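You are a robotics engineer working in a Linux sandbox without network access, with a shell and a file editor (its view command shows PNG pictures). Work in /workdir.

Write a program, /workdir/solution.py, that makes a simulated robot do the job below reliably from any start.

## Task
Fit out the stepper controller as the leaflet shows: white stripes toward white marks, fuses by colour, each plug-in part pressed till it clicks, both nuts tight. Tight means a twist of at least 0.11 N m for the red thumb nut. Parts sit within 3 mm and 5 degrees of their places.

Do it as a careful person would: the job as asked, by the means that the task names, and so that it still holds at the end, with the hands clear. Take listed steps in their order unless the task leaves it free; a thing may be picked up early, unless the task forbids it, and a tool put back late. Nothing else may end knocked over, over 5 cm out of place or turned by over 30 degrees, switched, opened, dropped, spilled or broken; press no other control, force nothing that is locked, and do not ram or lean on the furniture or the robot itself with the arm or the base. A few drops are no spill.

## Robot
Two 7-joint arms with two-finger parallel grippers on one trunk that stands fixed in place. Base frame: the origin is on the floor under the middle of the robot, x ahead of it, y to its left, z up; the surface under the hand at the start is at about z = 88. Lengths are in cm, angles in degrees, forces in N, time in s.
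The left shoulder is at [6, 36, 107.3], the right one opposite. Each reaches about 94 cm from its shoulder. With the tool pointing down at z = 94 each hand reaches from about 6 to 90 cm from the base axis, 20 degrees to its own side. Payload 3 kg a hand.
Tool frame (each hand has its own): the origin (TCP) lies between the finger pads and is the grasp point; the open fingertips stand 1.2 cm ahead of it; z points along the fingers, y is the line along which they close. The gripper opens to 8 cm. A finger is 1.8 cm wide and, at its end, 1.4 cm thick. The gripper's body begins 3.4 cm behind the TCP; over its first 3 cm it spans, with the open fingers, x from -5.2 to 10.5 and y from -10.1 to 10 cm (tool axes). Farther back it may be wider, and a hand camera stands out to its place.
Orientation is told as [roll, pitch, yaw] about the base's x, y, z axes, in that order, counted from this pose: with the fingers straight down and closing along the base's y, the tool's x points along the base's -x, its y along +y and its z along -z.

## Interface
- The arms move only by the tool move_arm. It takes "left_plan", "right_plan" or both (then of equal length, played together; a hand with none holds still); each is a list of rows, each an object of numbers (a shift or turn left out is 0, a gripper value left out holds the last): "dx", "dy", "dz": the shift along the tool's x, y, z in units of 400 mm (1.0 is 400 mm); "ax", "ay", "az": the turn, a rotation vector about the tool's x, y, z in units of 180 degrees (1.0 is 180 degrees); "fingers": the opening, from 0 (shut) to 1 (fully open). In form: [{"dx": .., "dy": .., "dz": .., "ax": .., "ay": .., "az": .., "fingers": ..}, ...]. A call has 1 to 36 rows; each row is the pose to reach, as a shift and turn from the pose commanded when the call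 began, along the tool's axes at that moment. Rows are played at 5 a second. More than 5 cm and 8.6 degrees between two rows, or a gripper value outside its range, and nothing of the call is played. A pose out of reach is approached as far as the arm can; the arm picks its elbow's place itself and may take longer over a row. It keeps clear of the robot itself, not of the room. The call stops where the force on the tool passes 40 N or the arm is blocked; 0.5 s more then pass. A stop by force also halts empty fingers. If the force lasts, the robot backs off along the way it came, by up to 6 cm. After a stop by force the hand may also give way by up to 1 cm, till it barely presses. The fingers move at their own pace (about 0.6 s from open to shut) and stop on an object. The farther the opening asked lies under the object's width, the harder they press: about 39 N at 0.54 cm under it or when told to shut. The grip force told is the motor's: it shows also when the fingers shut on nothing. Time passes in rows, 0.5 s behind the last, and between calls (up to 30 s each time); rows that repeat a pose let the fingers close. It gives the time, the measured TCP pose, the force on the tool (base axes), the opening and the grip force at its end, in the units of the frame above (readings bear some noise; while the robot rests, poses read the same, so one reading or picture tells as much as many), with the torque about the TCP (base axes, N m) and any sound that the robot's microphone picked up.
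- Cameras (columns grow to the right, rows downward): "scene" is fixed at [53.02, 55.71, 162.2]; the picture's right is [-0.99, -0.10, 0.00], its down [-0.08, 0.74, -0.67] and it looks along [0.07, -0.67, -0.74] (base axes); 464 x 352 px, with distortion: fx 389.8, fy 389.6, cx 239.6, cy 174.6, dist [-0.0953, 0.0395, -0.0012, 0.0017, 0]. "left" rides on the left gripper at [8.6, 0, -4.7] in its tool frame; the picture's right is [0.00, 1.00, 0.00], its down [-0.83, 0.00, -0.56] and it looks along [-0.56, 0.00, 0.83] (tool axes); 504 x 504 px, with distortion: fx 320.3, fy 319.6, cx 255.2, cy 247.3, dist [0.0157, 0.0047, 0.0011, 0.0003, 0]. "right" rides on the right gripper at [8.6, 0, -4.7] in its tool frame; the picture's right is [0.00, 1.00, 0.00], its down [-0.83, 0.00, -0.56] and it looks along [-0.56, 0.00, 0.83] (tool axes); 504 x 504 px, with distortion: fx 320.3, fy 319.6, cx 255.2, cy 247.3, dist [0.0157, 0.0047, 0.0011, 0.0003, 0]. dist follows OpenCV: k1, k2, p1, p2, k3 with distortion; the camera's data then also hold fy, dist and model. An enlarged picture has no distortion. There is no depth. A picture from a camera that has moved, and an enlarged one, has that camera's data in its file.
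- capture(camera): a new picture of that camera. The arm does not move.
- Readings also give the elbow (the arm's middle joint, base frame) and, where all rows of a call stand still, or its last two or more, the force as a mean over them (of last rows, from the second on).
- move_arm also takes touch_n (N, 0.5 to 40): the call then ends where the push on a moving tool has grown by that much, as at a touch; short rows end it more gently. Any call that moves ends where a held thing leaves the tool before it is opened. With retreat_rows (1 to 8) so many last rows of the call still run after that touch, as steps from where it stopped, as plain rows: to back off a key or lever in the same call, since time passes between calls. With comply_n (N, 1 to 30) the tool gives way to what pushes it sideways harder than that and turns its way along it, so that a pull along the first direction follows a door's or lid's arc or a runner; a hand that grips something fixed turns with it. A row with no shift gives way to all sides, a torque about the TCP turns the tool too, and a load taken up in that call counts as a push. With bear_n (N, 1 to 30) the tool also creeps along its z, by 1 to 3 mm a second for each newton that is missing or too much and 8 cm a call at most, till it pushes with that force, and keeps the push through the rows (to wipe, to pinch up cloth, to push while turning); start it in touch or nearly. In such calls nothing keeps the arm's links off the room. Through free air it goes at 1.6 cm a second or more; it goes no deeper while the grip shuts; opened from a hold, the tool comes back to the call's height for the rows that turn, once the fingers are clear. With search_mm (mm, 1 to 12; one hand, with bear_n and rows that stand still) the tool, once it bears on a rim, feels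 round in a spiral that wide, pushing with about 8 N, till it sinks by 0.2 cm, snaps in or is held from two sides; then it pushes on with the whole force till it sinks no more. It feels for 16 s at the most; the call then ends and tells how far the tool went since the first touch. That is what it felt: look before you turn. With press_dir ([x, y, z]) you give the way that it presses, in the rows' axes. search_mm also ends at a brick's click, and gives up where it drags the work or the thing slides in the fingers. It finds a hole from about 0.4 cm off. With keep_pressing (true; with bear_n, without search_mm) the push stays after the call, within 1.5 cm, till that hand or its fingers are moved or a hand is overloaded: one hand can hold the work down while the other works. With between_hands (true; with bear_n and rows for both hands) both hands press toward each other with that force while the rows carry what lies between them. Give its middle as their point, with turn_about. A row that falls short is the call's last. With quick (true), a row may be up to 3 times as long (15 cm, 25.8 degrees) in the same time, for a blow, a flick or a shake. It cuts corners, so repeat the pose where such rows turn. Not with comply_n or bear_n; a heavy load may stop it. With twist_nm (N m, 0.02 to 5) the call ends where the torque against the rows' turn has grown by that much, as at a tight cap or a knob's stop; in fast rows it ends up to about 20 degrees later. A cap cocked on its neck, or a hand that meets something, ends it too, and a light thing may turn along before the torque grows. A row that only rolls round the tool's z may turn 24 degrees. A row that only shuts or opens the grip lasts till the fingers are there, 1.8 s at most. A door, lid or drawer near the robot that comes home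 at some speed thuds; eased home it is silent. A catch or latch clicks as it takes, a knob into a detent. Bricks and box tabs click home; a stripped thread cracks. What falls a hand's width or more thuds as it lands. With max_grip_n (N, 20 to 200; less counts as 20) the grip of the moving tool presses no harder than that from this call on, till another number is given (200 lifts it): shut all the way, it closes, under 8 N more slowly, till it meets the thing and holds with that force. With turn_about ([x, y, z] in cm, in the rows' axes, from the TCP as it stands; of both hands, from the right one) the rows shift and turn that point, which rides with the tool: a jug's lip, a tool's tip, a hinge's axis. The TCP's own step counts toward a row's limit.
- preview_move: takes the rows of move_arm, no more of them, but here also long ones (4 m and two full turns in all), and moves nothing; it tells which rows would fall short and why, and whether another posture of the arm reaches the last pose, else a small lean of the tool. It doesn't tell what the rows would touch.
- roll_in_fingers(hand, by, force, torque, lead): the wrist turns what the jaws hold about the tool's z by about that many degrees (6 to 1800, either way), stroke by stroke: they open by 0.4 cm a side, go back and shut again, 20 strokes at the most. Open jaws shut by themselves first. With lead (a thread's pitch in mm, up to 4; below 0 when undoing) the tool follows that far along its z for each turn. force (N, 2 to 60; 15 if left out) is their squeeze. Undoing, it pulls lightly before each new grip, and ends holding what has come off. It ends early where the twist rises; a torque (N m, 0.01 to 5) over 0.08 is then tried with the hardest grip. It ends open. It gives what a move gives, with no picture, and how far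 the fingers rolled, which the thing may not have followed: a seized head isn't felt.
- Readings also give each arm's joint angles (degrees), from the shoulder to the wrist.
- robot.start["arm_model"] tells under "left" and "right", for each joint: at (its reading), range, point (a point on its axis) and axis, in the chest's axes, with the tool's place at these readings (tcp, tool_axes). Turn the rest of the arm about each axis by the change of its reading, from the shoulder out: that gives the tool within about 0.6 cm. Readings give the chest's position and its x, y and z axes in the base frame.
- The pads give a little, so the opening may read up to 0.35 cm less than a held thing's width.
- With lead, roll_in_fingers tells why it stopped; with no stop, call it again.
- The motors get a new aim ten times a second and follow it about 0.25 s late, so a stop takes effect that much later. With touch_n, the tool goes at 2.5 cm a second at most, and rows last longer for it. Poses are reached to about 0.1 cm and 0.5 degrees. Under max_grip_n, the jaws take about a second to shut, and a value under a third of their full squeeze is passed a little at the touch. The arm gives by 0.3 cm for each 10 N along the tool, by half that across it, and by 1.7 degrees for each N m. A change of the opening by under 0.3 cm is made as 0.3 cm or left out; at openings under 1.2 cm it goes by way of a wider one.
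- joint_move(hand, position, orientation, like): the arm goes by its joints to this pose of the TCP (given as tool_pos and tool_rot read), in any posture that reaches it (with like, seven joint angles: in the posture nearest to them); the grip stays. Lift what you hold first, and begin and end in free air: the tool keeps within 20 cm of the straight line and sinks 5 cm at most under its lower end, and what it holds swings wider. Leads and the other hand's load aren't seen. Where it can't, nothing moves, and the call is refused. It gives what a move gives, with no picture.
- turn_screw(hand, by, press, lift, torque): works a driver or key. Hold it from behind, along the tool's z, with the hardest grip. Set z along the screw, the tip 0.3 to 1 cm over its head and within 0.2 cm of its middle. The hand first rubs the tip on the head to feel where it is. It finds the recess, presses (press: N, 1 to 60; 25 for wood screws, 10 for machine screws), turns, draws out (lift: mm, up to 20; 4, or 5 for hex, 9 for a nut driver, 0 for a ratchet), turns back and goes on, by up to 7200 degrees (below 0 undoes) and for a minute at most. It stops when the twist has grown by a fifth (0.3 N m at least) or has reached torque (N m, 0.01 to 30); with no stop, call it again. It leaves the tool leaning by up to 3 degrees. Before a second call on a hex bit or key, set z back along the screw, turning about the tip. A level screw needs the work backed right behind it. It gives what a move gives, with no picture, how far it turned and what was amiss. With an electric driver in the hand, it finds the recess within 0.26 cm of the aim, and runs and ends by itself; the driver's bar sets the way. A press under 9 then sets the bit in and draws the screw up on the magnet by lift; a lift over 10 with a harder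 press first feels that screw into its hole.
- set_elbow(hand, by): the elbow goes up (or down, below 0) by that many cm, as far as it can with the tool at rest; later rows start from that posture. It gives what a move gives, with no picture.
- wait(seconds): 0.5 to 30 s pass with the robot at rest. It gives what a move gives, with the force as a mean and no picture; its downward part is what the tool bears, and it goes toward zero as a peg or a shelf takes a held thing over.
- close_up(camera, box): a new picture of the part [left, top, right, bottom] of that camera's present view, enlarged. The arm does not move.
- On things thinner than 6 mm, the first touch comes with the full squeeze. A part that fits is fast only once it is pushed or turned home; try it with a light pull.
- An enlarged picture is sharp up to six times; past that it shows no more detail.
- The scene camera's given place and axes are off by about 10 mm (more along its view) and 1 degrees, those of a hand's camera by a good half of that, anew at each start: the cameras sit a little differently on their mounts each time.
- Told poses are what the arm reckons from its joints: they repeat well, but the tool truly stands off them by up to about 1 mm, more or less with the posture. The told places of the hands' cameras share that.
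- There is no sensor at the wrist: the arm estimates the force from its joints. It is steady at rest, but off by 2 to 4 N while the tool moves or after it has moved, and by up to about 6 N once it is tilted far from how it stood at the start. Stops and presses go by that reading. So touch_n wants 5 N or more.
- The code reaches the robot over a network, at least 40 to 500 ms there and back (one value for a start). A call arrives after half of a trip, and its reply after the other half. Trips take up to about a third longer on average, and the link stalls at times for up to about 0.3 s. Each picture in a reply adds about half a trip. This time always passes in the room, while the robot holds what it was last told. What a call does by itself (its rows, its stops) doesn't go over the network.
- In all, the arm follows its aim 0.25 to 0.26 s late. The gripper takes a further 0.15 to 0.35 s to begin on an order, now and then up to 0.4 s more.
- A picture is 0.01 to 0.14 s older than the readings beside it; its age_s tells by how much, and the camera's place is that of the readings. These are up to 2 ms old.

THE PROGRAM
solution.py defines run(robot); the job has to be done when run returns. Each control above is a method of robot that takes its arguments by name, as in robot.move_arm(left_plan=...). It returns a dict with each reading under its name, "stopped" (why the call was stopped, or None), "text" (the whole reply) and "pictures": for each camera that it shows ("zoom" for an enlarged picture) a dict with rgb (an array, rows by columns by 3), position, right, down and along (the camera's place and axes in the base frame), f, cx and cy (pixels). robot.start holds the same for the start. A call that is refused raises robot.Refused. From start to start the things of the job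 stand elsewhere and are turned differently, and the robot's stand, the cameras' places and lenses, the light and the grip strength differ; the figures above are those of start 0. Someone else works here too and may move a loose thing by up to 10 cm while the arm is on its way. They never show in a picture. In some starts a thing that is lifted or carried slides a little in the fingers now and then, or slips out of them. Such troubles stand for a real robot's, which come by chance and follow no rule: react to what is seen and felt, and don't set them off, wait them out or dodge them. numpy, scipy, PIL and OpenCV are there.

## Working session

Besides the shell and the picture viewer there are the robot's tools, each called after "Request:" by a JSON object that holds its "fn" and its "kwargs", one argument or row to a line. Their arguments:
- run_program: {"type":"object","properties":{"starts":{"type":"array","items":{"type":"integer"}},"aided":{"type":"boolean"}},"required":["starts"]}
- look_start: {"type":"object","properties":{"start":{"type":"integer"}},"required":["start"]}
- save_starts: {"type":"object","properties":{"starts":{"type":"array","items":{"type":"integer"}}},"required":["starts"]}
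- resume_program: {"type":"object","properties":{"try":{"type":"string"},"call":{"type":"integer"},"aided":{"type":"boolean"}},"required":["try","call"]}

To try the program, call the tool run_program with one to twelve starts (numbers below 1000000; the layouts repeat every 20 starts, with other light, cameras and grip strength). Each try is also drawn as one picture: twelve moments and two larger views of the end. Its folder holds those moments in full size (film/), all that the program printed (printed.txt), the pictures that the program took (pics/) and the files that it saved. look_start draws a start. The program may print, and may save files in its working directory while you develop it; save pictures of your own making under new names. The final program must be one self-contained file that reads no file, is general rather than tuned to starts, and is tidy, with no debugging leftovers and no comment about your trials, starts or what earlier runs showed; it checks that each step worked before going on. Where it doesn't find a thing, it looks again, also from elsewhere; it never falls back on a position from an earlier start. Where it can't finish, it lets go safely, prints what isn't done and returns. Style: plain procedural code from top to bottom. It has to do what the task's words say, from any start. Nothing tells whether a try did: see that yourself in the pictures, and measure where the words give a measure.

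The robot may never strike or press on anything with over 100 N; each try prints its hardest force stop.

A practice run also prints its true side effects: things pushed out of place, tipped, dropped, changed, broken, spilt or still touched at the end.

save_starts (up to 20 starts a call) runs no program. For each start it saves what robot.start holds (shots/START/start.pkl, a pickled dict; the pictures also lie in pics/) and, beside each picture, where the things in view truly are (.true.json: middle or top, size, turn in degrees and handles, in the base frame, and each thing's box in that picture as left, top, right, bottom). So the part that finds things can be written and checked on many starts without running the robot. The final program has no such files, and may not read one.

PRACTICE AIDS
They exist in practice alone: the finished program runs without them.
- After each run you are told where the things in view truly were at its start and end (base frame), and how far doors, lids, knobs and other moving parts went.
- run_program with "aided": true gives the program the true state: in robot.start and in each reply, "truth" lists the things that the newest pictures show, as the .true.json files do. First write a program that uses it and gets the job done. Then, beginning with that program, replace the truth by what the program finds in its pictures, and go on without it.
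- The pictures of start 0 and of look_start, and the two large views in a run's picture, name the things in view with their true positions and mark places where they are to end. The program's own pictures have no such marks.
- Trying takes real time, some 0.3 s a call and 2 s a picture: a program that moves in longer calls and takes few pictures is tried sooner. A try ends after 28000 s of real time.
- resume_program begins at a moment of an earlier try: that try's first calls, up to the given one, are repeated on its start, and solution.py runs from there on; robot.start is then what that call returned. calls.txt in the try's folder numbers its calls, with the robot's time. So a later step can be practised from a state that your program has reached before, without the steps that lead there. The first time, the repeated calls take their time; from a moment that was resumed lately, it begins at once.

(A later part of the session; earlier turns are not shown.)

```bash
cd /workdir && cat src/d_board.py src/e_search.py src/f_planning.py
```

```text
# ---------------------------------------------------------------- the board and the cameras

def on_level(view, pixels, height):
    """Where these pixels' rays meet a level plane."""
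    rays = np.c_[(pixels - view["centre"]) / view["f"], np.ones(len(pixels))] @ view["camera"][:3, :3].T
    eye = view["camera"][:3, 3]
    return eye + rays * ((height - eye[2]) / np.minimum(rays[:, 2], -0.05))[:, None]


def board_guesses(view, height):
    """Rough poses of the blue patches that are about as large as the circuit board."""
    blue = (cv2.blur(colour_map(view, "board"), (3, 3)) > 0.3).astype(np.uint8)
    guesses = []
    for rim in cv2.findContours(blue, cv2.RETR_EXTERNAL, cv2.CHAIN_APPROX_SIMPLE)[0]:
        points = on_level(view, rim[:, 0].astype(float), height)[:, :2].astype(np.float32)
        middle, (length, width), angle = cv2.minAreaRect(points)
        if length < width:
            length, width, angle = width, length, angle + 90
        if 13 < length < 25 and 8 < width < 16:
            guesses += [flat(*middle, height + rise, angle + turn + flip)
                        for rise in (-1.4, 0, 1.4) for turn in (-4, -2, 0, 2, 4) for flip in (0, 180)]
    return guesses


def find_board():
    """Looks over the bench from one place after another till the board is found."""
    park("left")
    for x, y, z in ((48, -2, 120), (44, -16, 122), (44, 10, 122), (56, -8, 120), (36, -2, 122)):
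        move("right", [drawn_in("right", flat(x, y, z) @ DOWN)])
        view = look("right", carry(aim("right") @ MOUNT, [0, -2, 36]), 24)
        guesses = board_guesses(view, 94.0)
        if guesses:
            rough = [pose for _, pose in slide(view, BOARD, guesses, 3.0, 0.2)[:3]]
            score, pose = refine(view, BOARD, rough, [0.2, 0.2, 0.4, 0.5, 0.5, 1])
            if score > 0.12:
                return flat(*pose[:3, 3], yaw_of(pose))
    raise Failed("the controller's board was not found")


def calibrate(hand):
    """Finds how this hand's camera sits on its mount, and the board's pose, from several views of the board."""
    park(other(hand))
    side, board = SIDE[hand], tray_of(hand)
    middle = carry(board, [-1, 0.5, 0])
    sights, whites = [], []
    for heading, lean, distance in ((0, (0, 0), 21), (0, (0, -22), 25), (45, (0, 0), 21), (-45, (0, 0), 21),
                                    (-90, (0, -18), 24), (-90, (0, 0), 21)):
        travel(hand, drawn_in(hand, camera_pose(yaw_of(board) + 90 + side * heading, lean, middle, distance)))
        view = look(hand, middle, 9)
        guesses = [raised(board, rise) @ flat(yaw=turn) for rise in (-1.5, -0.75, 0, 0.75, 1.5) for turn in (-1.5, 0, 1.5)]
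        rough = [pose for _, pose in slide(view, BOARD, guesses, 3.0, 0.15)[:2]]
        score, pose = refine(view, BOARD, rough, [0.15, 0.15, 0.3, 0.6, 0.6, 0.7])
        if score > 0.3:
            points = outline(view, BOARD, pose, 0.8)[0]
            sights.append((view, points, project(view, carry(pose, points))))
            whites.append(sample(view["rgb"], project(view, carry(pose, paintwork(view, BOARD, pose)["white"]))[None])[0])
    if len(sights) < 4:
        raise Failed(f"the {hand} camera could not be checked against the board")

    def misses(vector):
        pose = board @ flat(*vector[6:])
        return np.concatenate([(project({**view, "camera": view["told"] @ nudge(vector[:6])}, carry(pose, points))
                                - pixels).ravel() for view, points, pixels in sights])

    answer = least_squares(misses, np.zeros(10), loss="soft_l1").x
    white = np.median(np.vstack(whites), 0)
    state[hand]["gains"] = white.mean() / white
    state[hand]["mount"] = nudge(answer[:6])
    state[hand]["tray"] = board @ flat(*answer[6:])


# ---------------------------------------------------------------- finding the loose parts

def fittings(board):
    """The controller and all that is on it, as (pose, solids)."""
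    return [(board, HOUSING + SOCKETS + STUDS)] + [(board @ seat, SHAPES[kind]) for kind, seat in state["fitted"]]


def fingers_of(hand):
    """The two fingers, as (pose, solids)."""
    half = opening(hand) / 2
    return (aim(hand), [Solid(0, side * (half + thick / 2 - 0.04), 2.0, thick, top, tip)
                        for side in (-1, 1) for thick, top, tip in ((1.6, -0.6, TIP), (2.7, -6, -0.6))])


def apart(first, second):
    return norm(first[:2, 3] - second[:2, 3])


def patches(view, hand, kind):
    """Poses on the tray under the patches that have this part's colour."""
    part, tray = PARTS[kind], tray_of(hand)
    floor = tray[2, 3] + TRAY_Z
    scale = pixels_per_cm(view, flat(*on_level(view, view["size"][None] / 2, floor)[0]))
    painted = (colour_map(view, part.colour) > 0.4).astype(np.uint8)
    corners = [(x, y, z) for x in (-10, 10) for y in (-6.4, 6.4) for z in (TRAY_Z, 0.7)]
    cv2.fillConvexPoly(painted, cv2.convexHull(project(view, carry(board_of(hand), corners)).astype(np.int32)), 0)
    merged = cv2.dilate(painted, np.ones((int(scale * (1.2 if kind == "driver" else 0.1)) + 1,) * 2, np.uint8))
    count, labels, _, middles = cv2.connectedComponentsWithStats(merged)
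    areas = np.bincount(labels.ravel(), painted.ravel(), count) / scale ** 2
    level = floor + part.rest + (3.0 if kind == "pillar" else 1.0)
    places = carry(inv(tray), on_level(view, middles[1:], level))
    return [tray @ flat(x, y, TRAY_Z + part.rest) for (x, y, _), area in zip(places, areas[1:])
            if part.area[0] < area < part.area[1] and abs(x) < TRAY_X + 0.5 and TRAY_Y[0] - 0.5 < y < TRAY_Y[1] + 0.5]


def match(view, hand, kind, seed):
    """The best pose for an upright part near the seed, as (merit, pose)."""
    solids, part = SHAPES[kind], PARTS[kind]
    blockers = [fingers_of(hand), *fittings(board_of(hand))]
    guesses = [seed @ flat(yaw=turn) for turn in np.arange(0, max(part.period, 1), 10)]
    if kind == "bridge":
        guesses = [seed @ flat(yaw=turn) @ flat(x) for turn in range(-90, 90, 3) for x in (-3.4, 3.4)]
    tries = []
    for _, pose in slide(view, solids, guesses, 0.9, 0.1, blockers):
        if len(tries) < 3 and all(abs(wrapped(yaw_of(pose) - yaw_of(known), part.period or 1)) > 40 for known in tries):
            tries.append(pose)
    turn = 0 if not part.period else 1.5 if kind == "bridge" else 4
    return refine(view, solids, tries, [0.08, 0.08, 0.003, 0, 0, turn], blockers)


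def wanted(kind):
    """How many parts of this kind are still to be fitted but not known on the tray."""
    return (sum(name == kind for name, _ in STEPS) - sum(name == kind for name, _ in state["fitted"])
            - sum(name == kind for name, _ in state["loose"]))


def note_parts(view, hand, kinds, middle, reach):
    """Adds what a picture shows of these kinds around the middle to the known loose parts."""
    tray = tray_of(hand)
    for kind in kinds:
        for seed in patches(view, hand, kind) if wanted(kind) > 0 else ():
            known = [tray @ pose for _, pose in state["loose"]]
            if abs(carry(inv(tray), seed[:3, 3])[:2] - middle).max() > reach or wanted(kind) <= 0 or any(
                    apart(seed, pose) < 1.3 for pose in known):
                continue
            score, pose = match(view, hand, kind, seed)
            if score > 0.36 and all(apart(pose, place) > 1.0 for place in known):
                state["loose"].append((kind, inv(tray) @ pose))


def survey(kinds, first=(0, 0)):
    """Looks over the tray, beginning near the given place, till no part of these kinds is missing."""
    small = [kind for kind in kinds if kind != "bridge"]
    for x, y in sorted([(19.3, 3.3), (-19.3, 3.3), (0, 10.5)], key=lambda place: norm(np.subtract(place, first))):
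        if all(wanted(kind) <= 0 for kind in kinds):
            break
        hand = "left" if carry(tray_of("left"), [x, y, 0])[1] > 0 else "right"
        tray = tray_of(hand)
        park(other(hand))
        middle = carry(tray, [x, y, TRAY_Z + 1])
        travel(hand, drawn_in(hand, camera_pose(yaw_of(tray) + 90, (0, 8 if x else 0), middle, 25)), 8)
        if "bridge" in kinds and wanted("bridge") > 0:
            note_parts(look(hand, middle, 12), hand, ["bridge"], (x, y), 12)
        for tile in [(x + dx, y + dy) for dx in (-4.8, 4.8) for dy in ((-4.8, 4.8) if x else (0,))]:
            if any(wanted(kind) > 0 for kind in small):
                note_parts(look(hand, carry(tray, [*tile, TRAY_Z + 1]), 6.8), hand, small, tile, 5.3)


# ---------------------------------------------------------------- choosing a hand and a hold

Hold = namedtuple("Hold", "cost tool width")
Plan = namedtuple("Plan", "hand hold start end")


def hand_points(width):
    """Points on the hand's skin, with the jaws this far apart, in the tool's frame."""
    blocks = [(-2.4, 2.4, -10.2, 10.2, -9, -3.4), (-5.3, -2.4, -1.8, 1.8, -9, -4.2), (2.4, 10.6, -2.3, 2.3, -8, -3.4)]
    for side in (-1, 1):
        blocks += [(-0.95, 0.95, side * width / 2, side * (width / 2 + thick), top, tip)
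                   for thick, top, tip in ((1.5, -0.6, TIP), (2.0, -1.4, -0.6), (2.55, -3.4, -1.4))]
    points = []
    for block in np.reshape(blocks, (-1, 3, 2)):
        lines = [np.linspace(*ends, int(np.ptp(ends) / 0.55) + 2) for ends in block]
        grid = np.stack(np.meshgrid(*lines), -1).reshape(-1, 3)
        points.append(grid[(grid[:, 2] == block[2, 1]) | np.isin(grid[:, 0], block[0]) | np.isin(grid[:, 1], block[1])])
    return np.vstack(points)


def gap(points, things):
    """How near the points come to any of the things, which are (pose, solids); 2 cm at most."""
    least = 2.0
    for pose, solids in things:
        local = carry(inv(pose), points)
        for x, y, width, depth, bottom, top, _ in solids:
            near = local[(local[:, 2] < top + least) & (local[:, 2] > bottom - least)] - [x, y, 0]
            if top > bottom and len(near):
                beside = (abs(near[:, :2]) - [width / 2, depth / 2]).max(1) if depth else norm(near[:, :2], axis=1) - width / 2
                least = min(least, np.maximum(beside, np.maximum(near[:, 2] - top, bottom - near[:, 2])).min())
    return least


def obstacles():
    """All that a hand has to keep clear of, in the tray's frame."""
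    return ([(np.eye(4), TRAY)] + fittings(state["drift"])
            + [(pose, SHAPES[kind]) for kind, pose in state["loose"]])


def holds(kind, turns):
    """The ways to hold a part from above, with the jaws at these turns from its y; the tool is in the part's frame."""
    part = PARTS[kind]
    x, y, z = part.hold
    leans = (0,) if kind == "nut" else (0, -5, 5, -10, 10)
    shifts = (0,) if not part.period else (0, -0.35, 0.35)
    return [Hold(abs(lean) / 8 + 2 * abs(shift),
                 flat(x, y, z + 0.9 * np.sin(np.radians(abs(lean))), turn) @ DOWN
                 @ nudge([shift, 0, 0, 0, lean, 0]) @ flat(z=-TIP), part.widths[turn // 90 % 2])
            for turn in turns for lean in leans for shift in shifts]


def likes(kind, pose):
    """The poses in which a part looks as it does in this one."""
    return [pose @ flat(yaw=turn) for turn in range(0, 360, PARTS[kind].period or 30)]


def strain(hand, hold, pose):
    """What it costs this hand to hold a part that is at this pose on the tray; None if it is out of reach."""
    tool = raised(tray_of(hand) @ pose @ hold.tool, 4.5 if pose[2, 3] < 0 else 5.3 - pose[2, 3])
    return max(0, stretch(hand, tool) - 68.5) / 2 + stretch(hand, tool) / 50 if reachable(hand, tool) else None


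def has_room(hold, pose, things):
    """Whether the hand is clear of the things when it holds a part at this pose, and when it opens there."""
    on_tray = pose[2, 3] < -1
    points = carry(pose @ hold.tool, hand_points(hold.width + (1.2 if on_tray else 0)))
    return gap(points, things) > (0.25 if on_tray else -0.05)


def carries(kind, start, ends, turns):
    """The ways to carry a part from its pose to one of the ends without letting go, cheapest first."""
    things, found = obstacles(), []
    for hand in SIDE:
        for hold in holds(kind, turns):
            sides = [[(effort, pose) for place in places for pose in likes(kind, place)
                      for effort in [strain(hand, hold, pose)] if effort is not None] for places in ([start], ends)]
            found += [(hold.cost + first + last + abs(wrapped(yaw_of(end) - yaw_of(begin))) / 400, Plan(hand, hold, begin, end))
                      for first, begin in sides[0] for last, end in sides[1]
                      if end[2, 3] < -1 or PARTS[kind].period or abs(wrapped(yaw_of(end), 180)) < 10]
    for _, plan in sorted(found, key=lambda item: item[0]):
        if has_room(plan.hold, plan.start, things) and has_room(plan.hold, plan.end, things):
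            yield plan


def free_places(kind, start):
    """Poses on bare tray where a part may be put down, the nearest first."""
    taken = [(np.eye(4), HOUSING)] + [(pose, SHAPES[name]) for name, pose in state["loose"] + state["stands"]]
    places = [flat(x, y, TRAY_Z, turn) for x in np.arange(-26, 26.1, 2) for y in np.arange(-4, 10.1, 2)
              for turn in range(0, PARTS[kind].period or 1, 90)
              if gap(np.array([[x, y, TRAY_Z + 1.0]]), taken) > 1.99]
    return sorted(places, key=lambda pose: apart(pose, start))


def choose(kind, start, seat):
    """How to bring a part to its seat, or else to a place on the tray from where it can be brought there."""
    turns = (0, 90, 180, 270) if kind == "bridge" else (0, 180)
    for plan in carries(kind, start, [seat], turns):
        return plan
    for place in free_places(kind, start):
        if any(carries(kind, place, [seat], turns)):
            for plan in carries(kind, start, [place], (0, 90, 180, 270)):
                return plan
    raise Failed(f"no hand can bring the {kind} to its place")
```

```bash
cd /workdir && cat src/g_handling.py src/z_job.py tmp/hooks.py tmp/dev.py tmp/sum.py
```

```text
# ---------------------------------------------------------------- taking and carrying

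def holding(hand):
    return state[hand]["held"] is not None and opening(hand) > 0.2


def take(kind, plan):
    """Looks at a part from close by and grips it."""
    hand, hold = plan.hand, plan.hold
    tray = tray_of(hand)
    pose = tray @ plan.start
    park(other(hand))
    travel(hand, raised(pose @ hold.tool, 4.5), hold.width + 1.2)
    view = look(hand, carry(pose, [PARTS[kind].hold[0] / 2, 0, 1]), 9 if kind == "bridge" else 3)
    score, seen = match(view, hand, kind, pose @ flat(*PARTS[kind].hold[:1]))
    if score < 0.35:
        raise Failed(f"the {kind} is no longer where it was")
    seen = min(likes(kind, seen), key=lambda like: abs(wrapped(yaw_of(like) - yaw_of(pose))))
    if apart(seen, pose) > 0.6 or abs(wrapped(yaw_of(seen) - yaw_of(pose))) > 16:
        state["loose"].append((kind, inv(tray) @ seen))
        raise Failed(f"the {kind} has moved")
    tool = (seen if PARTS[kind].period else flat(*seen[:3, 3], yaw_of(pose))) @ hold.tool
    if not (move(hand, [raised(tool, 2.5)]) and move(hand, [tool], touch_n=8)):
        raise Failed(f"the fingers met something on their way down to the {kind}")
    if abs(grip(hand, 0) - hold.width + 0.07) > 0.25:
        let_go(hand, 1.2)
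        raise Failed(f"the {kind} was not between the fingers as it should be")
    state[hand]["held"] = inv(hold.tool)


def bring(hand, pose):
    """Carries the held part to a pose."""
    tool = pose @ inv(state[hand]["held"])
    travel(hand, tool, hanging=tool[2, 3] - pose[2, 3], pace=2.5)


def see_held(view, hand, kind):
    """Finds how the part sits between the fingers now: as it was taken, or slid."""
    solids, tool, fingers = SHAPES[kind], view["tool"], [fingers_of(hand)]
    expected = tool @ state[hand]["held"]
    level = flat(*tool[:3, 3], yaw_of(tool))
    firm = climb(view, solids, expected, np.array([0, 0.07, 0, 0, 0, 0]), fingers, level)
    firm = fit(view, solids, firm, [0.025, 0.1, 0.015, 0.1, 0.1, 0.4], fingers, level, expected)
    slid = climb(view, solids, firm, np.array([0.12, 0.02, 0.25, 0.3, 4, 0.3]), fingers, level)
    slid = fit(view, solids, slid, [0.1, 0.1, 0.3, 0.2, 4, 0.4], fingers, level, expected)
    merits = [merit(view, solids, pose, fingers) for pose in (firm, slid)]
    state[hand]["held"] = inv(tool) @ (slid if merits[1] > 1.2 * merits[0] + 0.05 else firm)
    return merits, firm, slid


def see_board(view, hand, seat, blockers):
    """Finds the board's pose near a seat: it is not fixed to the tray."""
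    board = board_of(hand)
    blockers = [fingers_of(hand), *blockers, *fittings(board)[1:]]
    pose = slide(view, BOARD, [board], 0.8, 0.08, blockers)[0][1]
    pose = climb(view, BOARD, pose, np.array([0.05, 0.05, 0.03, 0.1, 0.1, 0.8]), blockers, board @ seat)
    pose = fit(view, BOARD, pose, [0.3, 0.3, 0.05, 0.1, 0.1, 1], blockers, board @ seat, board)
    score = merit(view, BOARD, pose, blockers)
    state["drift"] = flat(*(inv(tray_of(hand)) @ pose)[:2, 3], 0, yaw_of(pose) - yaw_of(tray_of(hand)))
    return score, pose


def line_up(hand, kind, seat):
    """Brings the held part over its seat, looks at both, and gives the tool's pose for the seated part."""
    bring(hand, raised(board_of(hand) @ seat, 5.2 - seat[2, 3]))
    view = look(hand, carry(board_of(hand) @ seat, [0, 0, 4.0 - seat[2, 3]]), 9 if kind == "bridge" else 5.5)
    see_held(view, hand, kind)
    board = see_board(view, hand, seat, [(view["tool"] @ state[hand]["held"], SHAPES[kind])])[1]
    return board @ seat @ inv(state[hand]["held"])


def bear(hand, force, rows, slant=0.0, **options):
    """Pushes down with this force. A slant toward the shoulder makes up for the way the arm gives."""
    toward = SHOULDERS[hand][:2] - aim(hand)[:2, 3]
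    way = np.r_[slant * toward / norm(toward), -1]
    move(hand, [aim(hand)] * rows, bear_n=force, press_dir=(aim(hand)[:3, :3].T @ way / norm(way)).tolist(), **options)
    if not holding(hand):
        raise Failed("the part left the fingers")


def height_over(hand, goal):
    return measured(hand)[2, 3] - goal[2, 3]


def back_off(hand):
    """Lifts the tool in one long row, since after a push its commanded pose lies below the true one."""
    move(hand, [raised(aim(hand), 3.5)])
    state[hand]["aim"] = measured(hand)


def let_go(hand, extra=0.6):
    state[hand]["held"] = None
    grip(hand, opening(hand) + extra)
    back_off(hand)


def set_down(hand, kind, place):
    """Stands the held part on the tray."""
    pose = tray_of(hand) @ place
    bring(hand, raised(pose, 1.5))
    see_held(look(hand, carry(pose, [0, 0, 2.5]), 3), hand, kind)
    move(hand, [raised(pose, 0.15) @ inv(state[hand]["held"])], touch_n=6)
    bear(hand, 4, 4)
    let_go(hand, 0.8)
    state["loose"].append((kind, place))


# ---------------------------------------------------------------- fitting

def lower(hand, goal, height):
    """Brings the held part straight down to this height over its seat, or till it touches."""
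    if not move(hand, [raised(goal, height + 1.0)], pace=2.5):
        raise Failed("the part did not get to its place")
    move(hand, [raised(goal, height)], touch_n=7)


def press_home(hand, kind, goal):
    """Leads a plug into its socket and presses it. Tells whether it clicked."""
    lower(hand, goal, PARTS[kind].entry + 0.2)
    for force, slant in ((6, 0), (18, 0.13), (30, 0.13)):
        bear(hand, force, 7, slant)
        if heard("snap"):
            return True
    if height_over(hand, goal) > 0.3:
        bear(hand, 30, 3, search_mm=2.5)
        if not heard("snap"):
            bear(hand, 30, 7, 0.13)
    if not heard("snap") and height_over(hand, goal) < 0.6:
        move(hand, [raised(aim(hand), -0.9)], pace=0.1)
    return heard("snap")


def thread_on(hand, kind, goal):
    """Lowers a part over the studs. Tells whether it came to rest on its seat."""
    lower(hand, goal, PARTS[kind].entry + 0.3)
    move(hand, [raised(goal, 0.6 if kind == "nut" else 0.15)], touch_n=7)
    bear(hand, 5, 8)
    least = 0.8 if kind == "nut" else 0.3
    if height_over(hand, goal) > least:
        bear(hand, 10, 3, search_mm=3)
    return height_over(hand, goal) < least


def tighten(hand, goal):
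    """Turns the nut that rests on a stud down till it is tight."""
    nut = goal @ state[hand]["held"]
    level = flat(*nut[:3, 3], yaw_of(goal)) @ flat(z=PARTS["nut"].hold[2] + TIP) @ DOWN
    rise = height_over(hand, goal)
    let_go(hand, 0.8)
    move(hand, [raised(level, rise + 1.5), raised(level, rise)], pace=1.0)
    for _ in range(6):
        reply = call("roll_in_fingers", hand=hand, by=1800, force=15, torque=0.16, lead=0.8)
        state[hand]["aim"] = measured(hand)
        if "twist" in reply["text"] and height_over(hand, level) < rise - 0.25:
            return
    raise Failed("the nut did not come tight")


def install(hand, kind, seat):
    """Puts the held part in its seat, with a new look before each try, and lets go of it there."""
    for _ in range(4):
        goal = line_up(hand, kind, seat)
        if (thread_on if kind in ("pillar", "bridge", "nut") else press_home)(hand, kind, goal):
            if kind == "nut":
                tighten(hand, goal)
            let_go(hand)
            return
        back_off(hand)
    raise Failed(f"the {kind} did not go home")


def fit_part(kind, seat):
    """Fetches one part and fits it; a part that is lost on the way is looked for again."""
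    last = (0, 0)
    for _ in range(8):
        if not any(name == kind for name, _ in state["loose"]):
            survey([kind], last)
        choices = [k for k, (name, _) in enumerate(state["loose"]) if name == kind]
        if not choices:
            raise Failed(f"no {kind} was found")
        pose = state["loose"].pop(min(choices, key=lambda k: apart(state["loose"][k][1], seat)))[1]
        plan = choose(kind, pose, state["drift"] @ seat)
        try:
            take(kind, plan)
            if plan.end[2, 3] < -1:
                set_down(plan.hand, kind, plan.end)
                continue
            install(plan.hand, kind, seat @ flat(yaw=round(yaw_of(inv(state["drift"] @ seat) @ plan.end))))
            state["fitted"].append((kind, seat))
            return
        except Failed as trouble:
            print("Trying again:", trouble)
            last = carry(inv(tray_of(plan.hand)), aim(plan.hand)[:3, 3])[:2]
            if holding(plan.hand):
                set_down(plan.hand, kind, plan.start)
            state[plan.hand]["held"] = None
    raise Failed(f"the {kind} could not be fitted")


# ---------------------------------------------------------------- the job

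def begin(robot):
    state.clear()
    state.update(robot=robot, reply=robot.start, drift=np.eye(4), fitted=[], loose=[], stands=[])
    for hand in SIDE:
        state[hand] = {"aim": reading(hand), "offset": np.eye(4), "mount": np.eye(4), "gains": np.ones(3), "held": None}


def prepare():
    state["right"]["tray"] = find_board()
    calibrate("right")
    state["left"]["tray"] = tray_of("right")
    calibrate("left")
    survey(list(PARTS))
    state["stands"] = [(kind, pose) for kind, pose in state["loose"] if PARTS[kind].rest]


def run(robot):
    begin(robot)
    prepare()
    for kind, seat in STEPS:
        try:
            fit_part(kind, flat(*seat))
        except Failed as trouble:
            print("Not done:", trouble)
    for hand in SIDE:
        park(hand)


import pickle as _pk, time as _tm, os as _os
np.set_printoptions(precision=2,suppress=True,linewidth=200)
import builtins as _b
def print(*a,**k):
    with open('log.txt','a') as f: _b.print(*a,**k,file=f)
_T0=_tm.time(); _N=[0]; _C=[0]
def _wrap(name,post=None,pre=None):
    f=globals()[name]
    def g(*a,**k):
        if pre: pre(*a,**k)
        r=f(*a,**k)
        if post: post(r,*a,**k)
        return r
    globals()[name]=g
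def _st(): return {k:x for k,x in state.items() if k not in('robot','reply')}
def _look_post(v,hand,*a,**k):
    _N[0]+=1; _C[0]+=1; v['id']=_N[0]
    cv2.imwrite(f'v{_N[0]:03d}.png',v['rgb'][:,:,::-1].astype(np.uint8))
    _pk.dump(dict(view={k:v[k] for k in('told','camera','f','centre','size','tool')},hand=hand,width=opening(hand),state=_st()),open(f'v{_N[0]:03d}.pkl','wb'))
    print(f'[v{_N[0]:03d}]',end=' ')
_wrap('look',_look_post)
_G=[]
def _lu(r,*a): _G[:]=[r]
_wrap('line_up',_lu)
def _call_post(r,control,**k):
    _C[0]+=1
    h=k.get('hand') or ('left' if 'left_plan' in k else 'right')
    extra=[l[:150] for l in r['text'].split('\n') if not l.startswith(('left','right','chest','clock','stops so far','stopped in'))]
    if control!='move_arm' or (_os.path.exists('/workdir/tmp/VERBOSE') and _C[0]<75 and _G) or extra or r['stopped'] or state.get('verbose') or 'bear_n' in k:
        p=carry(inv(tray_of(h)),measured(h)[:3,3]) if 'tray' in state[h] else r[h+'_tool_pos']
        print('   ',f'c{_C[0]}',control[:4],h[0],' '.join(f'{a}={b}' for a,b in k.items() if 'plan' not in a and a not in('hand','press_dir')),p,(f'h={height_over(h,_G[0]):.2f}' if _G else ''),'F',r[h+'_contact_force'],'Tz',r[h+'_ft_torque'][2],'w',r[h+'_gripper_width'],'|',str(r['stopped'] or '').split(';')[0][:130],*extra)
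_wrap('call',_call_post)
def _u(p): u=unfold(p); return f'({u[0]:.2f},{u[1]:.2f},{u[2]:.2f}|{u[3]:.1f},{u[4]:.1f},{u[5]:.1f})'
_wrap('match',lambda r,v,h,kind,seed:print(f'm {kind} {r[0]:.2f}',_u(inv(tray_of(h))@r[1])) if r[0]>.2 else None)
_wrap('calibrate',lambda r,h:print('  CAL',h,_u(state[h]['mount']),_u(tray_of(h)),f't={_tm.time()-_T0:.0f}'))
_wrap('choose',lambda r,kind,*a:print('  plan',r.hand,'hold',_u(r.hold.tool@DOWN),'from',_u(r.start),'to',_u(r.end)))
_H={}
def _held_post(r,v,h,kind):
    t=v['tool']; lv=flat(*t[:3,3],yaw_of(t)); e=t@_H['h']
    print('held',*[f'{m:.2f} '+_u(inv(lv)@p@inv(e)@lv) for m,p in zip(r[0],r[1:])],'SLID' if r[0][1]>1.2*r[0][0]+.05 else '',end=' ')
_wrap('see_held',_held_post,lambda v,h,kind:_H.update(h=state[h]['held']))
_wrap('see_board',lambda r,v,h,*a:print(f'board {r[0]:.2f}',_u(inv(tray_of(h))@r[1])))
def _fp(kind,seat):
    print(f'== {kind} {seat[:2,3]} call {_C[0]} t={_tm.time()-_T0:.0f}'); _pk.dump(_st(),open(f'c{_C[0]}.pkl','wb'))
_wrap('fit_part',None,_fp)

_mv=move
def move(hand,*a,**k):
    r=_mv(hand,*a,**k)
    if 'left the tool' in str(state['reply']['stopped']):
        print('SLIP'); look(hand,carry(aim(hand)@MOUNT,[0,0,20]),30); robot_=state['robot']; robot_.capture(camera='scene'); _C[0]+=1
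    return r

if _os.path.exists('/workdir/tmp/NOROLL'):
    def tighten(hand,goal): pass
import pickle,glob,sys,time,os
for _f in sorted(glob.glob('/workdir/src/[a-y]_*.py')): exec(compile(open(_f).read(),_f,'exec'))
np.set_printoptions(precision=3,suppress=True,linewidth=170)
def draw(view,items,k=1,im=None,blockers=()):
    if im is None: im=cv2.resize((255*(view['rgb'][:,:,::-1]/255.)**0.8).astype(np.uint8),None,fx=k,fy=k,interpolation=cv2.INTER_CUBIC)
    for so,M in items:
        P,_=outline(view,so,M,max(0.05,4/k/pixels_per_cm(view,M)),blockers)
        for u in (project(view,carry(M,P))+.5)*k-.5: cv2.circle(im,tuple(np.round(u).astype(int)),0 if k<2 else 1,(255,0,255),-1)
    return im
def grid(ims,n,out='/workdir/tmp/m.png',sz=None):
    ims=[cv2.resize(i,(sz,sz),interpolation=cv2.INTER_AREA) if sz else i for i in ims]
    while len(ims)%n: ims.append(np.zeros_like(ims[0]))
    cv2.imwrite(out,np.vstack([np.hstack(ims[i:i+n]) for i in range(0,len(ims),n)]))
def loadview(run,i):
    d=glob.glob(f'/workdir/runs/{run}*')[0] if not str(run).startswith('/') else run
    s=pickle.load(open(f'{d}/v{i:03d}.pkl','rb')); v=s['view']; rgb=cv2.imread(f'{d}/v{i:03d}.png')[:,:,::-1].astype(np.float32)
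    v.update(rgb=rgb,tones=cv2.GaussianBlur(np.log(rgb+40)*100,(0,0),1.0),maps={},hand=s['hand'],width=s['width'],id=i); state.clear(); state.update(s['state']); state['reply']={s['hand']+'_gripper_width':s['width']}; return v
def crop(v,p,half,sz=450,items=(),bl=()):
    c=project(v,p); s=half*pixels_per_cm(v,flat(*p)); k=sz/2/s
    M=np.array([[k,0,sz/2-k*c[0]],[0,k,sz/2-k*c[1]]])
    im=cv2.warpAffine((255*(v['rgb'][:,:,::-1]/255.)**0.7).astype(np.uint8),M,(sz,sz),flags=cv2.INTER_CUBIC)
    for so,P in items:
        pts,_=outline(v,so,P,half/25,bl)
        for u in project(v,carry(P,pts))@M[:,:2].T+M[:,2]: cv2.circle(im,tuple(np.round(u).astype(int)),1,(255,0,255),-1)
    return im
import sys,re,glob
for d in sorted(sum([glob.glob('/workdir/runs/'+a+'*') for a in sys.argv[1:]],[])):
    t=open((glob.glob(d+'/log.txt')+[d+'/printed.txt'])[0]).read(); print('####',d.split('/')[-1], 'end t',re.findall(r't=(\d+)',t)[-1:])
    line=[]
    for blk in t.split('== ')[1:]:
        name=blk.split(' [')[0]; s=name[:3] if 'fuse' not in name else name[0]+'fu'
        pl=re.findall(r'plan (\w)',blk); s+=':'+''.join(pl)
        for l in blk.split('\n'):
            if 'held ' in l and 'board' in l or ' held 0' in l:
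                m=re.search(r'held ([\d.]+) \(([^|]*)\|[^)]*\) ([\d.]+) \(([^|]*)\|([^)]*)\) (SLID)?',l)
                if m and m[6]: s+=f' SLID({m[1]}>{m[3]} {m[4]} p{m[5].split(",")[1]})'
                elif m and float(m[1])<.3: s+=f' lowheld({m[1]})'
                b=re.search(r'board ([\d.]+)',l)
                if b and float(b[1])<.2: s+=f' lowboard({b[1]})'
            m=re.search(r'bear_n=(\d+)( search)?.* h=([-\d.]+)',l)
            if m: s+=f" {m[1]}{'S' if m[2] else ''}:{m[3].replace('0.','.')}"
            if 'roll ' in l: s+=' R'+re.search(r'rolled: ([-\d]+)',l)[1]+('T' if 'twist' in l else '')
            if '40 N' in l: s+=' 40N'
            if 'heard' in l: s+='!' if 'snap' in l else ' '+l[l.index('heard'):][:30]
            if 'SLIP' in l: s+=' SLIP'
            for k in('Trying again:','Not done','Traceback'):
                if k in l: s+=' <'+l[l.index(k):].replace('Trying again: ','')[:60]+'>'
        line.append(s)
    print(' | '.join(line))
```

```bash
cd /workdir && ls runs runs/017_start21 | head -120; cat runs/017_start21/printed.txt; head -80 runs/017_start21/log.txt
```

```text
runs:
002_start1
003_start0
004_start0
005_start0
006_start0
007_start0
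008_start0
008_start11
008_start6
008_start9
009_start0
010_start0
011_start0
011_start11
012_start11
013_start0
013_start11
014_start2
014_start3
015_start2
015_start4
016_start2
017_start21
017_start25
017_start26
017_start27
017_start28
017_start29
017_start30
017_start32

runs/017_start21:
c114.pkl
c127.pkl
c143.pkl
c157.pkl
c170.pkl
c184.pkl
c199.pkl
c214.pkl
c228.pkl
c242.pkl
c256.pkl
c269.pkl
c283.pkl
c297.pkl
c310.pkl
c44.pkl
c57.pkl
c71.pkl
c85.pkl
c99.pkl
calls.txt
film
film.png
pics
printed.txt
solution.py
v001.pkl
v001.png
v002.pkl
v002.png
v003.pkl
v003.png
v004.pkl
v004.png
v005.pkl
v005.png
v006.pkl
v006.png
v007.pkl
v007.png
v008.pkl
v008.png
v009.pkl
v009.png
v010.pkl
v010.png
v011.pkl
v011.png
v012.pkl
v012.png
v013.pkl
v013.png
v014.pkl
v014.png
v015.pkl
v015.png
v016.pkl
v016.png
v017.pkl
v017.png
v018.pkl
v018.png
v019.pkl
v019.png
v020.pkl
v020.png
v021.pkl
v021.png
v022.pkl
v022.png
v023.pkl
v023.png
v024.pkl
v024.png
v025.pkl
v025.png
v026.pkl
v026.png
v027.pkl
v027.png
v028.pkl
v028.png
v029.pkl
v029.png
v030.pkl
v030.png
v031.pkl
[v001] [v002] [v003] [v004] [v005] [v006] [v007]   CAL right (0.43,-0.51,0.67|0.8,-0.2,0.6) (69.11,-0.74,94.26|0.0,0.0,-89.6) t=77
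[v008] [v009] [v010] [v011] [v012] [v013]   CAL left (0.17,0.28,0.44|-0.2,0.1,0.1) (69.00,-0.71,94.17|0.0,0.0,-89.0) t=156
[v014] m bridge 0.61 (-0.08,11.06,-2.96|0.0,0.0,-0.0)
[v015] m module 0.23 (-3.62,11.63,-3.75|0.0,-0.0,89.4)
[v016] [v017] m relay 0.73 (13.47,0.12,-3.75|0.0,-0.0,0.3)
m relay 0.72 (18.07,0.11,-3.75|0.0,-0.0,-0.1)
m red fuse 0.73 (18.07,-4.47,-3.68|0.0,0.0,-0.7)
m yellow fuse 0.79 (13.49,-4.48,-3.68|-0.0,-0.0,-0.4)
[v018] [v019] m nut 0.75 (22.62,0.12,-3.75|-0.0,0.0,0.0)
m nut 0.79 (27.22,0.13,-3.76|0.0,0.0,0.0)
m blue fuse 0.67 (22.62,-4.48,-3.68|-0.0,-0.0,0.4)
[v020] m pillar 0.44 (22.56,4.94,-3.75|-0.0,-0.0,0.0)
[v021] m terminal block 0.64 (-22.62,-0.08,-3.75|0.0,0.0,90.3)
m terminal block 0.62 (-27.21,-0.08,-3.75|-0.0,-0.0,-0.4)
m driver 0.47 (-22.61,-4.68,-3.75|0.0,0.0,0.1)
m driver 0.44 (-27.22,-4.69,-3.75|-0.0,-0.0,-90.0)
[v022] m pillar 0.51 (-22.61,4.96,-3.75|0.0,-0.0,0.0)
m module 0.61 (-27.21,5.43,-3.75|0.0,-0.0,-0.0)
[v023] m terminal block 0.63 (-13.43,-0.08,-3.74|0.0,-0.0,-0.2)
m terminal block 0.59 (-18.03,-0.08,-3.75|-0.0,0.0,0.1)
m driver 0.60 (-13.44,-4.68,-3.75|0.0,0.0,0.2)
m driver 0.45 (-18.02,-4.69,-3.75|0.0,-0.0,90.0)
[v024] == terminal block [5.1 4.4] call 44 t=254
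  plan left hold (-0.21,0.00,2.34|0.0,-10.0,0.0) from (-13.43,-0.08,-3.74|0.0,-0.0,-0.2) to (5.10,4.40,0.10|0.0,0.0,0.0)
[v025] m terminal block 0.79 (-13.41,-0.07,-3.75|0.0,-0.0,0.1)
[v026] held 0.37 (-0.04,0.01,-0.04|-0.1,0.0,0.3) 0.37 (-0.03,0.02,-0.04|-0.2,0.6,0.3)  board 0.60 (0.04,0.02,-0.01|-0.0,-0.0,0.0)
    c54 move l bear_n=6 [5.01 4.36 2.99] h=0.52 F [-1.2, 0.9, 6.0] Tz 0.06 w 1.08 | 
    c55 move l bear_n=18 [4.95 4.39 2.53] h=0.06 F [3.7, -0.7, 17.6] Tz 0.2 w 1.08 |  heard: snap
== terminal block [1.7 4.4] call 57 t=290
  plan left hold (0.00,0.00,2.20|0.0,0.0,0.0) from (-18.03,-0.08,-3.75|-0.0,0.0,0.1) to (1.74,4.42,0.10|0.0,0.0,0.0)
[v027] m terminal block 0.83 (-18.00,-0.07,-3.75|-0.0,0.0,0.2)
[v028] held 0.48 (-0.01,0.02,-0.02|-0.0,0.0,0.3) 0.47 (0.03,0.02,-0.05|-0.1,0.2,0.3)  board 0.62 (0.04,-0.02,0.00|-0.1,-0.0,-0.0)
    c67 move l bear_n=6 [1.74 4.39 2.51] h=0.19 F [-0.5, 0.2, 4.4] Tz 0.05 w 1.12 | 
    c68 move l bear_n=18 [1.72 4.35 2.49] h=0.17 F [0.7, -0.2, 18.1] Tz 0.06 w 1.12 | 
    c69 move l bear_n=30 [1.69 4.36 2.37] h=0.05 F [1.6, -0.6, 30.5] Tz 0.06 w 1.12 |  heard: snap
== terminal block [-1.7  4.4] call 71 t=339
  plan left hold (0.00,0.00,2.20|0.0,0.0,0.0) from (-22.62,-0.08,-3.75|0.0,0.0,90.3) to (-1.66,4.38,0.10|0.0,0.0,-0.0)
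[v029] m terminal block 0.81 (-22.61,-0.14,-3.75|-0.0,-0.0,90.1)
[v030] held 0.51 (0.01,0.02,0.01|-0.0,0.0,0.1) 0.51 (0.01,0.02,0.01|-0.0,0.4,0.1)  board 0.50 (0.04,-0.01,0.02|-0.1,0.0,-0.0)
    c81 move l bear_n=6 [-1.63  4.39  2.45] h=0.14 F [0.6, 1.2, 6.0] Tz 0.03 w 1.12 | 
    c82 move l bear_n=18 [-1.64  4.38  2.43] h=0.12 F [1.4, 0.7, 18.1] Tz 0.0 w 1.12 | 
    c83 move l bear_n=30 [-1.68  4.36  2.36] h=0.05 F [2.6, 0.5, 30.3] Tz 0.04 w 1.12 |  heard: snap
== terminal block [-5.1  4.4] call 85 t=389
  plan left hold (0.00,0.00,2.20|0.0,0.0,0.0) from (-27.21,-0.08,-3.75|-0.0,-0.0,-0.4) to (-5.05,4.40,0.10|0.0,0.0,-0.0)
[v031] m terminal block 0.81 (-27.19,-0.06,-3.75|-0.0,-0.0,0.2)
[v032] held 0.48 (-0.00,0.02,-0.01|-0.0,0.0,0.3) 0.49 (0.02,0.02,-0.02|-0.1,0.3,0.2)  board 0.47 (0.02,-0.01,0.01|-0.1,0.0,-0.0)
    c95 move l bear_n=6 [-5.03  4.45  2.87] h=0.56 F [-0.7, 0.7, 6.0] Tz 0.01 w 1.12 | 
    c96 move l bear_n=18 [-5.07  4.42  2.82] h=0.51 F [-2.5, 1.2, 19.3] Tz 0.11 w 1.12 | 
    c97 move l bear_n=30 [-5.11  4.35  2.23] h=-0.08 F [1.4, 1.4, 29.2] Tz 0.1 w 1.12 |  heard: snap
== knob [ 8.1 -3.9] call 99 t=431
[v033] [v034] [v035] [v036] [v037] [v038] [v039] [v040] [v041] [v042] Not done: no knob was found
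== module [-8.   3.9] call 114 t=455
  plan left hold (0.00,0.25,2.34|0.0,0.0,0.0) from (-27.21,5.43,-3.75|0.0,-0.0,-0.0) to (-7.98,3.90,0.10|0.0,0.0,-0.0)
[v043] m module 0.84 (-27.17,5.43,-3.75|-0.0,0.0,-0.1)
[v044] held 0.38 (0.02,0.00,0.01|-0.0,0.0,0.1) 0.38 (0.02,0.01,0.02|-0.1,0.4,0.2)  board 0.47 (0.03,-0.02,-0.03|-0.0,0.0,0.0)
    c124 move l bear_n=6 [-7.96  4.16  2.93] h=0.52 F [-0.6, 1.1, 5.5] Tz 0.08 w 1.88 | 
    c125 move l bear_n=18 [-7.96  4.13  2.44] h=0.03 F [0.1, 2.8, 17.8] Tz 0.15 w 1.88 |  heard: snap
== driver [5.1 0.3] call 127 t=503
  plan right hold (0.00,0.15,2.30|0.0,0.0,180.0) from (-13.44,-4.68,-3.75|0.0,0.0,0.2) to (5.13,0.28,0.10|0.0,0.0,0.0)
[v045] m driver 0.60 (-13.33,-4.95,-3.75|-0.0,0.0,-0.2)
[v046] held 0.58 (-0.02,0.05,0.01|-0.0,0.0,0.2) 0.58 (0.14,0.04,-0.12|-0.0,-0.6,0.0)  board 0.62 (-0.04,-0.07,-0.02|0.2,-0.0,0.2)
    c138 move r bear_n=6 [5.04 0.5  2.96] h=0.60 F [1.6, -0.7, 6.3] Tz 0.07 w 1.28 | 
    c139 move r bear_n=18 [5.07 0.48 2.94] h=0.57 F [-1.2, -3.2, 17.4] Tz 0.03 w 1.28 | 
    c140 move r bear_n=30 [5.08 0.47 2.93] h=0.56 F [-1.4, -4.5, 30.7] Tz 0.05 w 1.28 | 
    c141 move r bear_n=30 search_mm=2.5 [5.15 0.34 2.46] h=0.09 F [1.8, 0.9, 0.2] Tz 0.07 w 1.28 | stopped in row 3 (right hand): it sank and bears again, or is held from two sides the right tool went since the first touch: [-0.11, -0.06, -0.48] heard: snap
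== driver [1.7 0.3] call 143 t=561
  plan left hold (0.00,0.15,2.30|0.0,0.0,0.0) from (-18.02,-4.69,-3.75|0.0,-0.0,90.0) to (1.66,0.24,0.10|0.0,0.0,0.2)
[v047] m driver 0.64 (-18.00,-4.72,-3.75|0.0,-0.0,90.4)
[v048] held 0.81 (0.04,0.00,-0.00|-0.0,-0.0,0.1) 0.74 (0.11,-0.01,-0.06|-0.0,-0.0,0.1)  board 0.56 (0.01,-0.08,-0.01|0.0,-0.0,0.1)
    c154 move l bear_n=6 [1.69 0.44 2.85] h=0.46 F [-0.6, 0.3, 6.3] Tz 0.15 w 1.28 | 
    c155 move l bear_n=18 [1.7  0.35 2.35] h=-0.04 F [-0.5, 0.1, 19.2] Tz 0.18 w 1.28 |  heard: snap
== driver [-1.7  0.3] call 157 t=603
  plan left hold (0.00,0.15,2.30|0.0,0.0,0.0) from (-22.61,-4.68,-3.75|0.0,0.0,0.1) to (-1.69,0.22,0.10|0.0,0.0,0.1)
[v049] m driver 0.72 (-22.61,-4.69,-3.75|0.0,0.0,0.3)
[v050] held 0.76 (0.00,0.01,-0.02|0.0,0.0,0.0) 0.81 (0.18,0.01,-0.12|-0.0,6.5,0.1)  board 0.49 (0.00,-0.10,0.01|0.0,-0.0,0.1)
    c167 move l bear_n=6 [-1.6   0.37  2.54] h=0.11 F [-1.5, 0.8, 6.8] Tz 0.23 w 1.28 | 
    c168 move l bear_n=18 [-1.68  0.35  2.43] h=-0.00 F [-1.5, 1.9, 18.5] Tz 0.21 w 1.28 |  heard: snap
== driver [-5.1  0.3] call 170 t=634
  plan left hold (0.00,0.15,2.30|0.0,0.0,0.0) from (-27.22,-4.69,-3.75|-0.0,-0.0,-90.0) to (-5.10,0.20,0.10|0.0,0.0,0.1)
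[v051] m driver 0.45 (-27.18,-4.68,-3.75|-0.0,-0.0,-89.9)
[v052] held 0.68 (0.01,0.01,-0.02|-0.0,-0.0,0.1) 0.70 (0.12,0.01,-0.05|-0.0,4.6,0.1)  board 0.47 (0.01,-0.09,-0.00|0.0,0.0,0.1)
    c180 move l bear_n=6 [-5.12  0.36  2.58] h=0.15 F [-0.2, 0.9, 5.6] Tz 0.17 w 1.28 | 
    c181 move l bear_n=18 [-5.12  0.36  2.56] h=0.13 F [0.1, 1.7, 17.8] Tz 0.19 w 1.28 | 
    c182 move l bear_n=30 [-5.13  0.32  2.42] h=-0.01 F [1.0, 4.6, 30.1] Tz 0.07 w 1.28 |  heard: snap
== red fuse [-7.4 -3.9] call 184 t=674
  plan right hold (0.00,0.00,2.10|0.0,0.0,0.0) from (18.07,-4.47,-3.68|0.0,-0.0,179.3) to (-7.38,-4.00,0.10|-0.0,-0.0,-179.9)
[v053] m red fuse 0.94 (18.09,-4.56,-3.67|-0.0,0.0,-179.9)
[v054] held 0.71 (-0.01,0.05,-0.01|-0.0,0.0,-0.1) 0.76 (0.08,0.05,-0.08|-0.0,-0.4,-0.1)  board 0.73 (0.01,-0.23,0.03|0.2,-0.0,-0.1)
    c195 move r bear_n=6 [-7.45 -4.1   2.83] h=0.61 F [-2.0, -0.9, 5.7] Tz -0.17 w 0.4 | 
    c196 move r bear_n=18 [-7.42 -4.1   2.8 ] h=0.58 F [-2.0, -2.5, 18.4] Tz -0.09 w 0.4 | 
    c197 move r bear_n=30 [-7.36 -4.12  2.23] h=0.01 F [-0.5, -2.8, 29.8] Tz -0.07 w 0.4 |  heard: snap
== blue fuse [-4.4 -3.9] call 199 t=719
  plan right hold (0.00,0.00,2.10|0.0,0.0,0.0) from (22.62,-4.48,-3.68|0.0,-0.0,-179.6) to (-4.39,-4.12,0.10|0.0,0.0,179.9)
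[v055] m blue fuse 0.93 (22.69,-4.51,-3.68|-0.0,0.0,179.7)
[v056] held 0.63 (0.00,0.05,-0.01|-0.0,0.0,-0.1) 0.66 (0.07,0.05,-0.05|-0.0,-0.4,-0.1)  board 0.66 (0.02,-0.19,0.02|0.2,-0.0,-0.2)
    c209 move r bear_n=6 [-4.43 -4.06  2.77] h=0.56 F [-3.3, -0.5, 5.9] Tz 0.02 w 0.4 | 
    c210 move r bear_n=18 [-4.42 -4.07  2.73] h=0.52 F [-1.5, -1.5, 18.9] Tz -0.02 w 0.4 | 
    c211 move r bear_n=30 [-4.4  -4.07  2.71] h=0.50 F [-3.3, -2.0, 30.3] Tz -0.05 w 0.4 | 
    c212 move r bear_n=30 search_mm=2.5 [-4.55 -3.89  2.24] h=0.03 F [0.0, 0.8, 1.4] Tz -0.15 w 0.4 | stopped in row 3 (right hand): it sank and bears again, or is held from two sides the right tool went since the first touch: [0.17, 0.15, -0.46] heard: snap
== yellow fuse [-1.4 -3.9] call 214 t=776
  plan right hold (0.00,0.00,2.10|0.0,0.0,0.0) from (13.49,-4.48,-3.68|-0.0,0.0,179.6) to (-1.39,-4.09,0.10|0.0,0.0,179.8)
[v057] m yellow fuse 0.91 (13.49,-4.62,-3.68|-0.0,0.0,179.8)
[v058] held 0.44 (-0.02,0.06,-0.02|0.0,0.0,-0.1) 0.44 (0.02,0.06,-0.04|0.0,0.7,-0.1)  board 0.54 (-0.07,0.00,0.01|0.2,0.0,-1.0)
    c224 move r bear_n=6 [-1.53 -3.82  2.74] h=0.52 F [-1.7, -0.3, 5.3] Tz 0.02 w 0.4 | 
    c225 move r bear_n=18 [-1.51 -3.82  2.74] h=0.52 F [-4.4, -2.3, 19.3] Tz 0.04 w 0.4 | 
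    c226 move r bear_n=30 [-1.49 -3.87  2.25] h=0.03 F [-2.6, -2.4, 31.0] Tz -0.03 w 0.4 |  heard: snap
== relay [ 1.8 -3.9] call 228 t=819
  plan right hold (-0.10,0.00,2.37|0.0,-5.0,0.0) from (13.47,0.12,-3.75|0.0,0.0,-179.7) to (1.67,-3.93,0.10|0.0,0.0,179.0)
[v059] m relay 0.90 (13.44,-0.03,-3.75|0.0,0.0,-179.7)
[v060] held 0.80 (-0.00,0.05,0.00|-0.0,0.1,-0.0) 0.82 (0.00,0.05,0.01|-0.0,0.5,0.0)  board 0.61 (-0.04,0.06,0.02|0.2,-0.0,-1.0)
    c238 move r bear_n=6 [ 1.75 -3.91  3.02] h=0.55 F [-1.1, -0.3, 5.6] Tz 0.02 w 1.84 | 
    c239 move r bear_n=18 [ 1.75 -3.9   2.81] h=0.34 F [-3.8, -2.5, 17.4] Tz 0.04 w 1.84 | 
    c240 move r bear_n=30 [ 1.74 -3.91  2.5 ] h=0.03 F [-0.3, -1.8, 31.0] Tz -0.02 w 1.84 |  heard: snap
== relay [ 5.  -3.9] call 242 t=864
  plan right hold (0.00,0.00,2.30|0.0,0.0,0.0) from (18.07,0.11,-3.75|-0.0,-0.0,179.9) to (4.89,-3.93,0.10|0.0,0.0,179.0)
[v061] m relay 0.90 (18.03,0.04,-3.75|0.0,0.0,-179.8)
[v062] held 0.80 (-0.04,0.05,-0.02|0.0,0.1,-0.1) 0.81 (-0.02,0.05,-0.01|0.0,2.0,-0.1)  board 0.63 (-0.05,0.11,0.02|0.2,0.0,-1.0)
    c252 move r bear_n=6 [ 4.83 -3.88  2.97] h=0.54 F [-2.4, -1.7, 6.3] Tz -0.04 w 1.84 | 
    c253 move r bear_n=18 [ 4.84 -3.89  2.72] h=0.29 F [-4.1, -1.3, 17.7] Tz -0.04 w 1.84 | 
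    c254 move r bear_n=30 [ 4.84 -3.9   2.43] h=-0.00 F [-2.7, -2.6, 30.1] Tz 0.02 w 1.84 |  heard: snap
== pillar [8.  0.3] call 256 t=913
  plan right hold (0.00,0.00,3.00|0.0,0.0,0.0) from (22.56,4.94,-3.75|-0.0,0.0,180.0) to (7.96,0.27,0.00|0.0,0.0,179.0)
[v063] m pillar 0.78 (22.60,5.14,-3.75|-0.0,0.0,180.0)
[v064] held 0.72 (-0.00,0.05,-0.02|-0.1,-0.0,-0.0) 0.73 (0.04,0.05,-0.04|-0.2,-0.0,-0.0)  board 0.58 (-0.07,0.16,0.01|0.2,0.0,-0.9)
    c267 move r bear_n=5 [7.94 0.36 3.05] h=0.02 F [-1.7, -1.5, 5.0] Tz -0.01 w 1.28 | 
== pillar [-8.   0.3] call 269 t=952
  plan left hold (0.00,0.00,3.00|0.0,0.0,0.0) from (-22.61,4.96,-3.75|0.0,-0.0,0.0) to (-8.07,0.59,0.00|0.0,0.0,-0.9)
[v065] m pillar 0.81 (-22.61,5.01,-3.76|0.0,-0.0,0.0)
[v066] held 0.74 (-0.02,0.01,-0.00|-0.0,0.0,0.0) 0.74 (-0.03,0.01,0.01|-0.0,-0.1,0.0)  board 0.36 (-0.08,0.13,0.01|0.0,-0.0,-0.9)
    c281 move l bear_n=5 [-8.07  0.57  3.01] h=0.00 F [0.7, -0.2, 4.2] Tz 0.24 w 1.28 | 
== bridge [0.  0.3] call 283 t=990
  plan right hold (3.40,-0.45,1.82|3.9,3.9,-89.9) from (-0.08,11.06,-2.96|0.0,0.0,-0.0) to (-0.08,0.43,3.00|0.0,0.0,-0.9)
[v067] m bridge 0.60 (-0.11,11.11,-2.96|0.0,0.0,0.1)
[v068] held 0.49 (0.06,0.04,-0.01|-0.0,0.1,-0.1) 0.53 (0.06,0.05,-0.01|-0.0,0.5,-0.2)  board 0.42 (-0.07,0.12,0.02|-0.0,0.0,-0.8)
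    c295 move r bear_n=5 [3.26 0.05 4.94] h=0.08 F [0.2, -0.3, 3.8] Tz -0.05 w 2.92 | 
== nut [-8.   0.3] call 297 t=1039
  plan right hold (0.00,0.00,1.60|0.0,0.0,0.0) from (22.62,0.12,-3.75|0.0,0.0,180.0) to (-8.07,0.53,3.30|0.0,0.0,179.2)
[v069] m nut 0.94 (22.64,0.09,-3.75|-0.0,0.0,180.0)
[v070] held 0.53 (0.06,0.01,0.03|0.0,-0.0,0.0) 0.83 (0.02,0.05,0.09|-0.1,-0.0,-0.0) SLID board 0.48 (-0.11,-0.02,0.00|0.1,-0.0,-0.7)
    c308 move r bear_n=5 [-8.11  0.4   5.31] h=0.50 F [0.2, -0.3, 4.7] Tz -0.13 w 1.48 | 
== nut [8.  0.3] call 310 t=1075
  plan right hold (0.00,0.00,1.60|0.0,0.0,0.0) from (27.22,0.13,-3.76|0.0,0.0,180.0) to (7.89,0.18,3.30|0.0,0.0,179.3)
[v071] m nut 0.95 (27.26,0.14,-3.76|-0.0,0.0,180.0)
[v072] held 0.78 (-0.02,0.05,-0.03|-0.0,0.0,-0.0) 0.78 (0.00,0.05,-0.04|-0.0,0.2,-0.0)  board 0.55 (-0.13,0.15,0.02|0.2,-0.0,-1.1)
    c321 move r bear_n=5 [7.91 0.3  5.43] h=0.49 F [-0.8, 0.1, 5.2] Tz 0.03 w 1.48 | head: cannot open 'runs/017_start21/log.txt' for reading: No such file or directory
```

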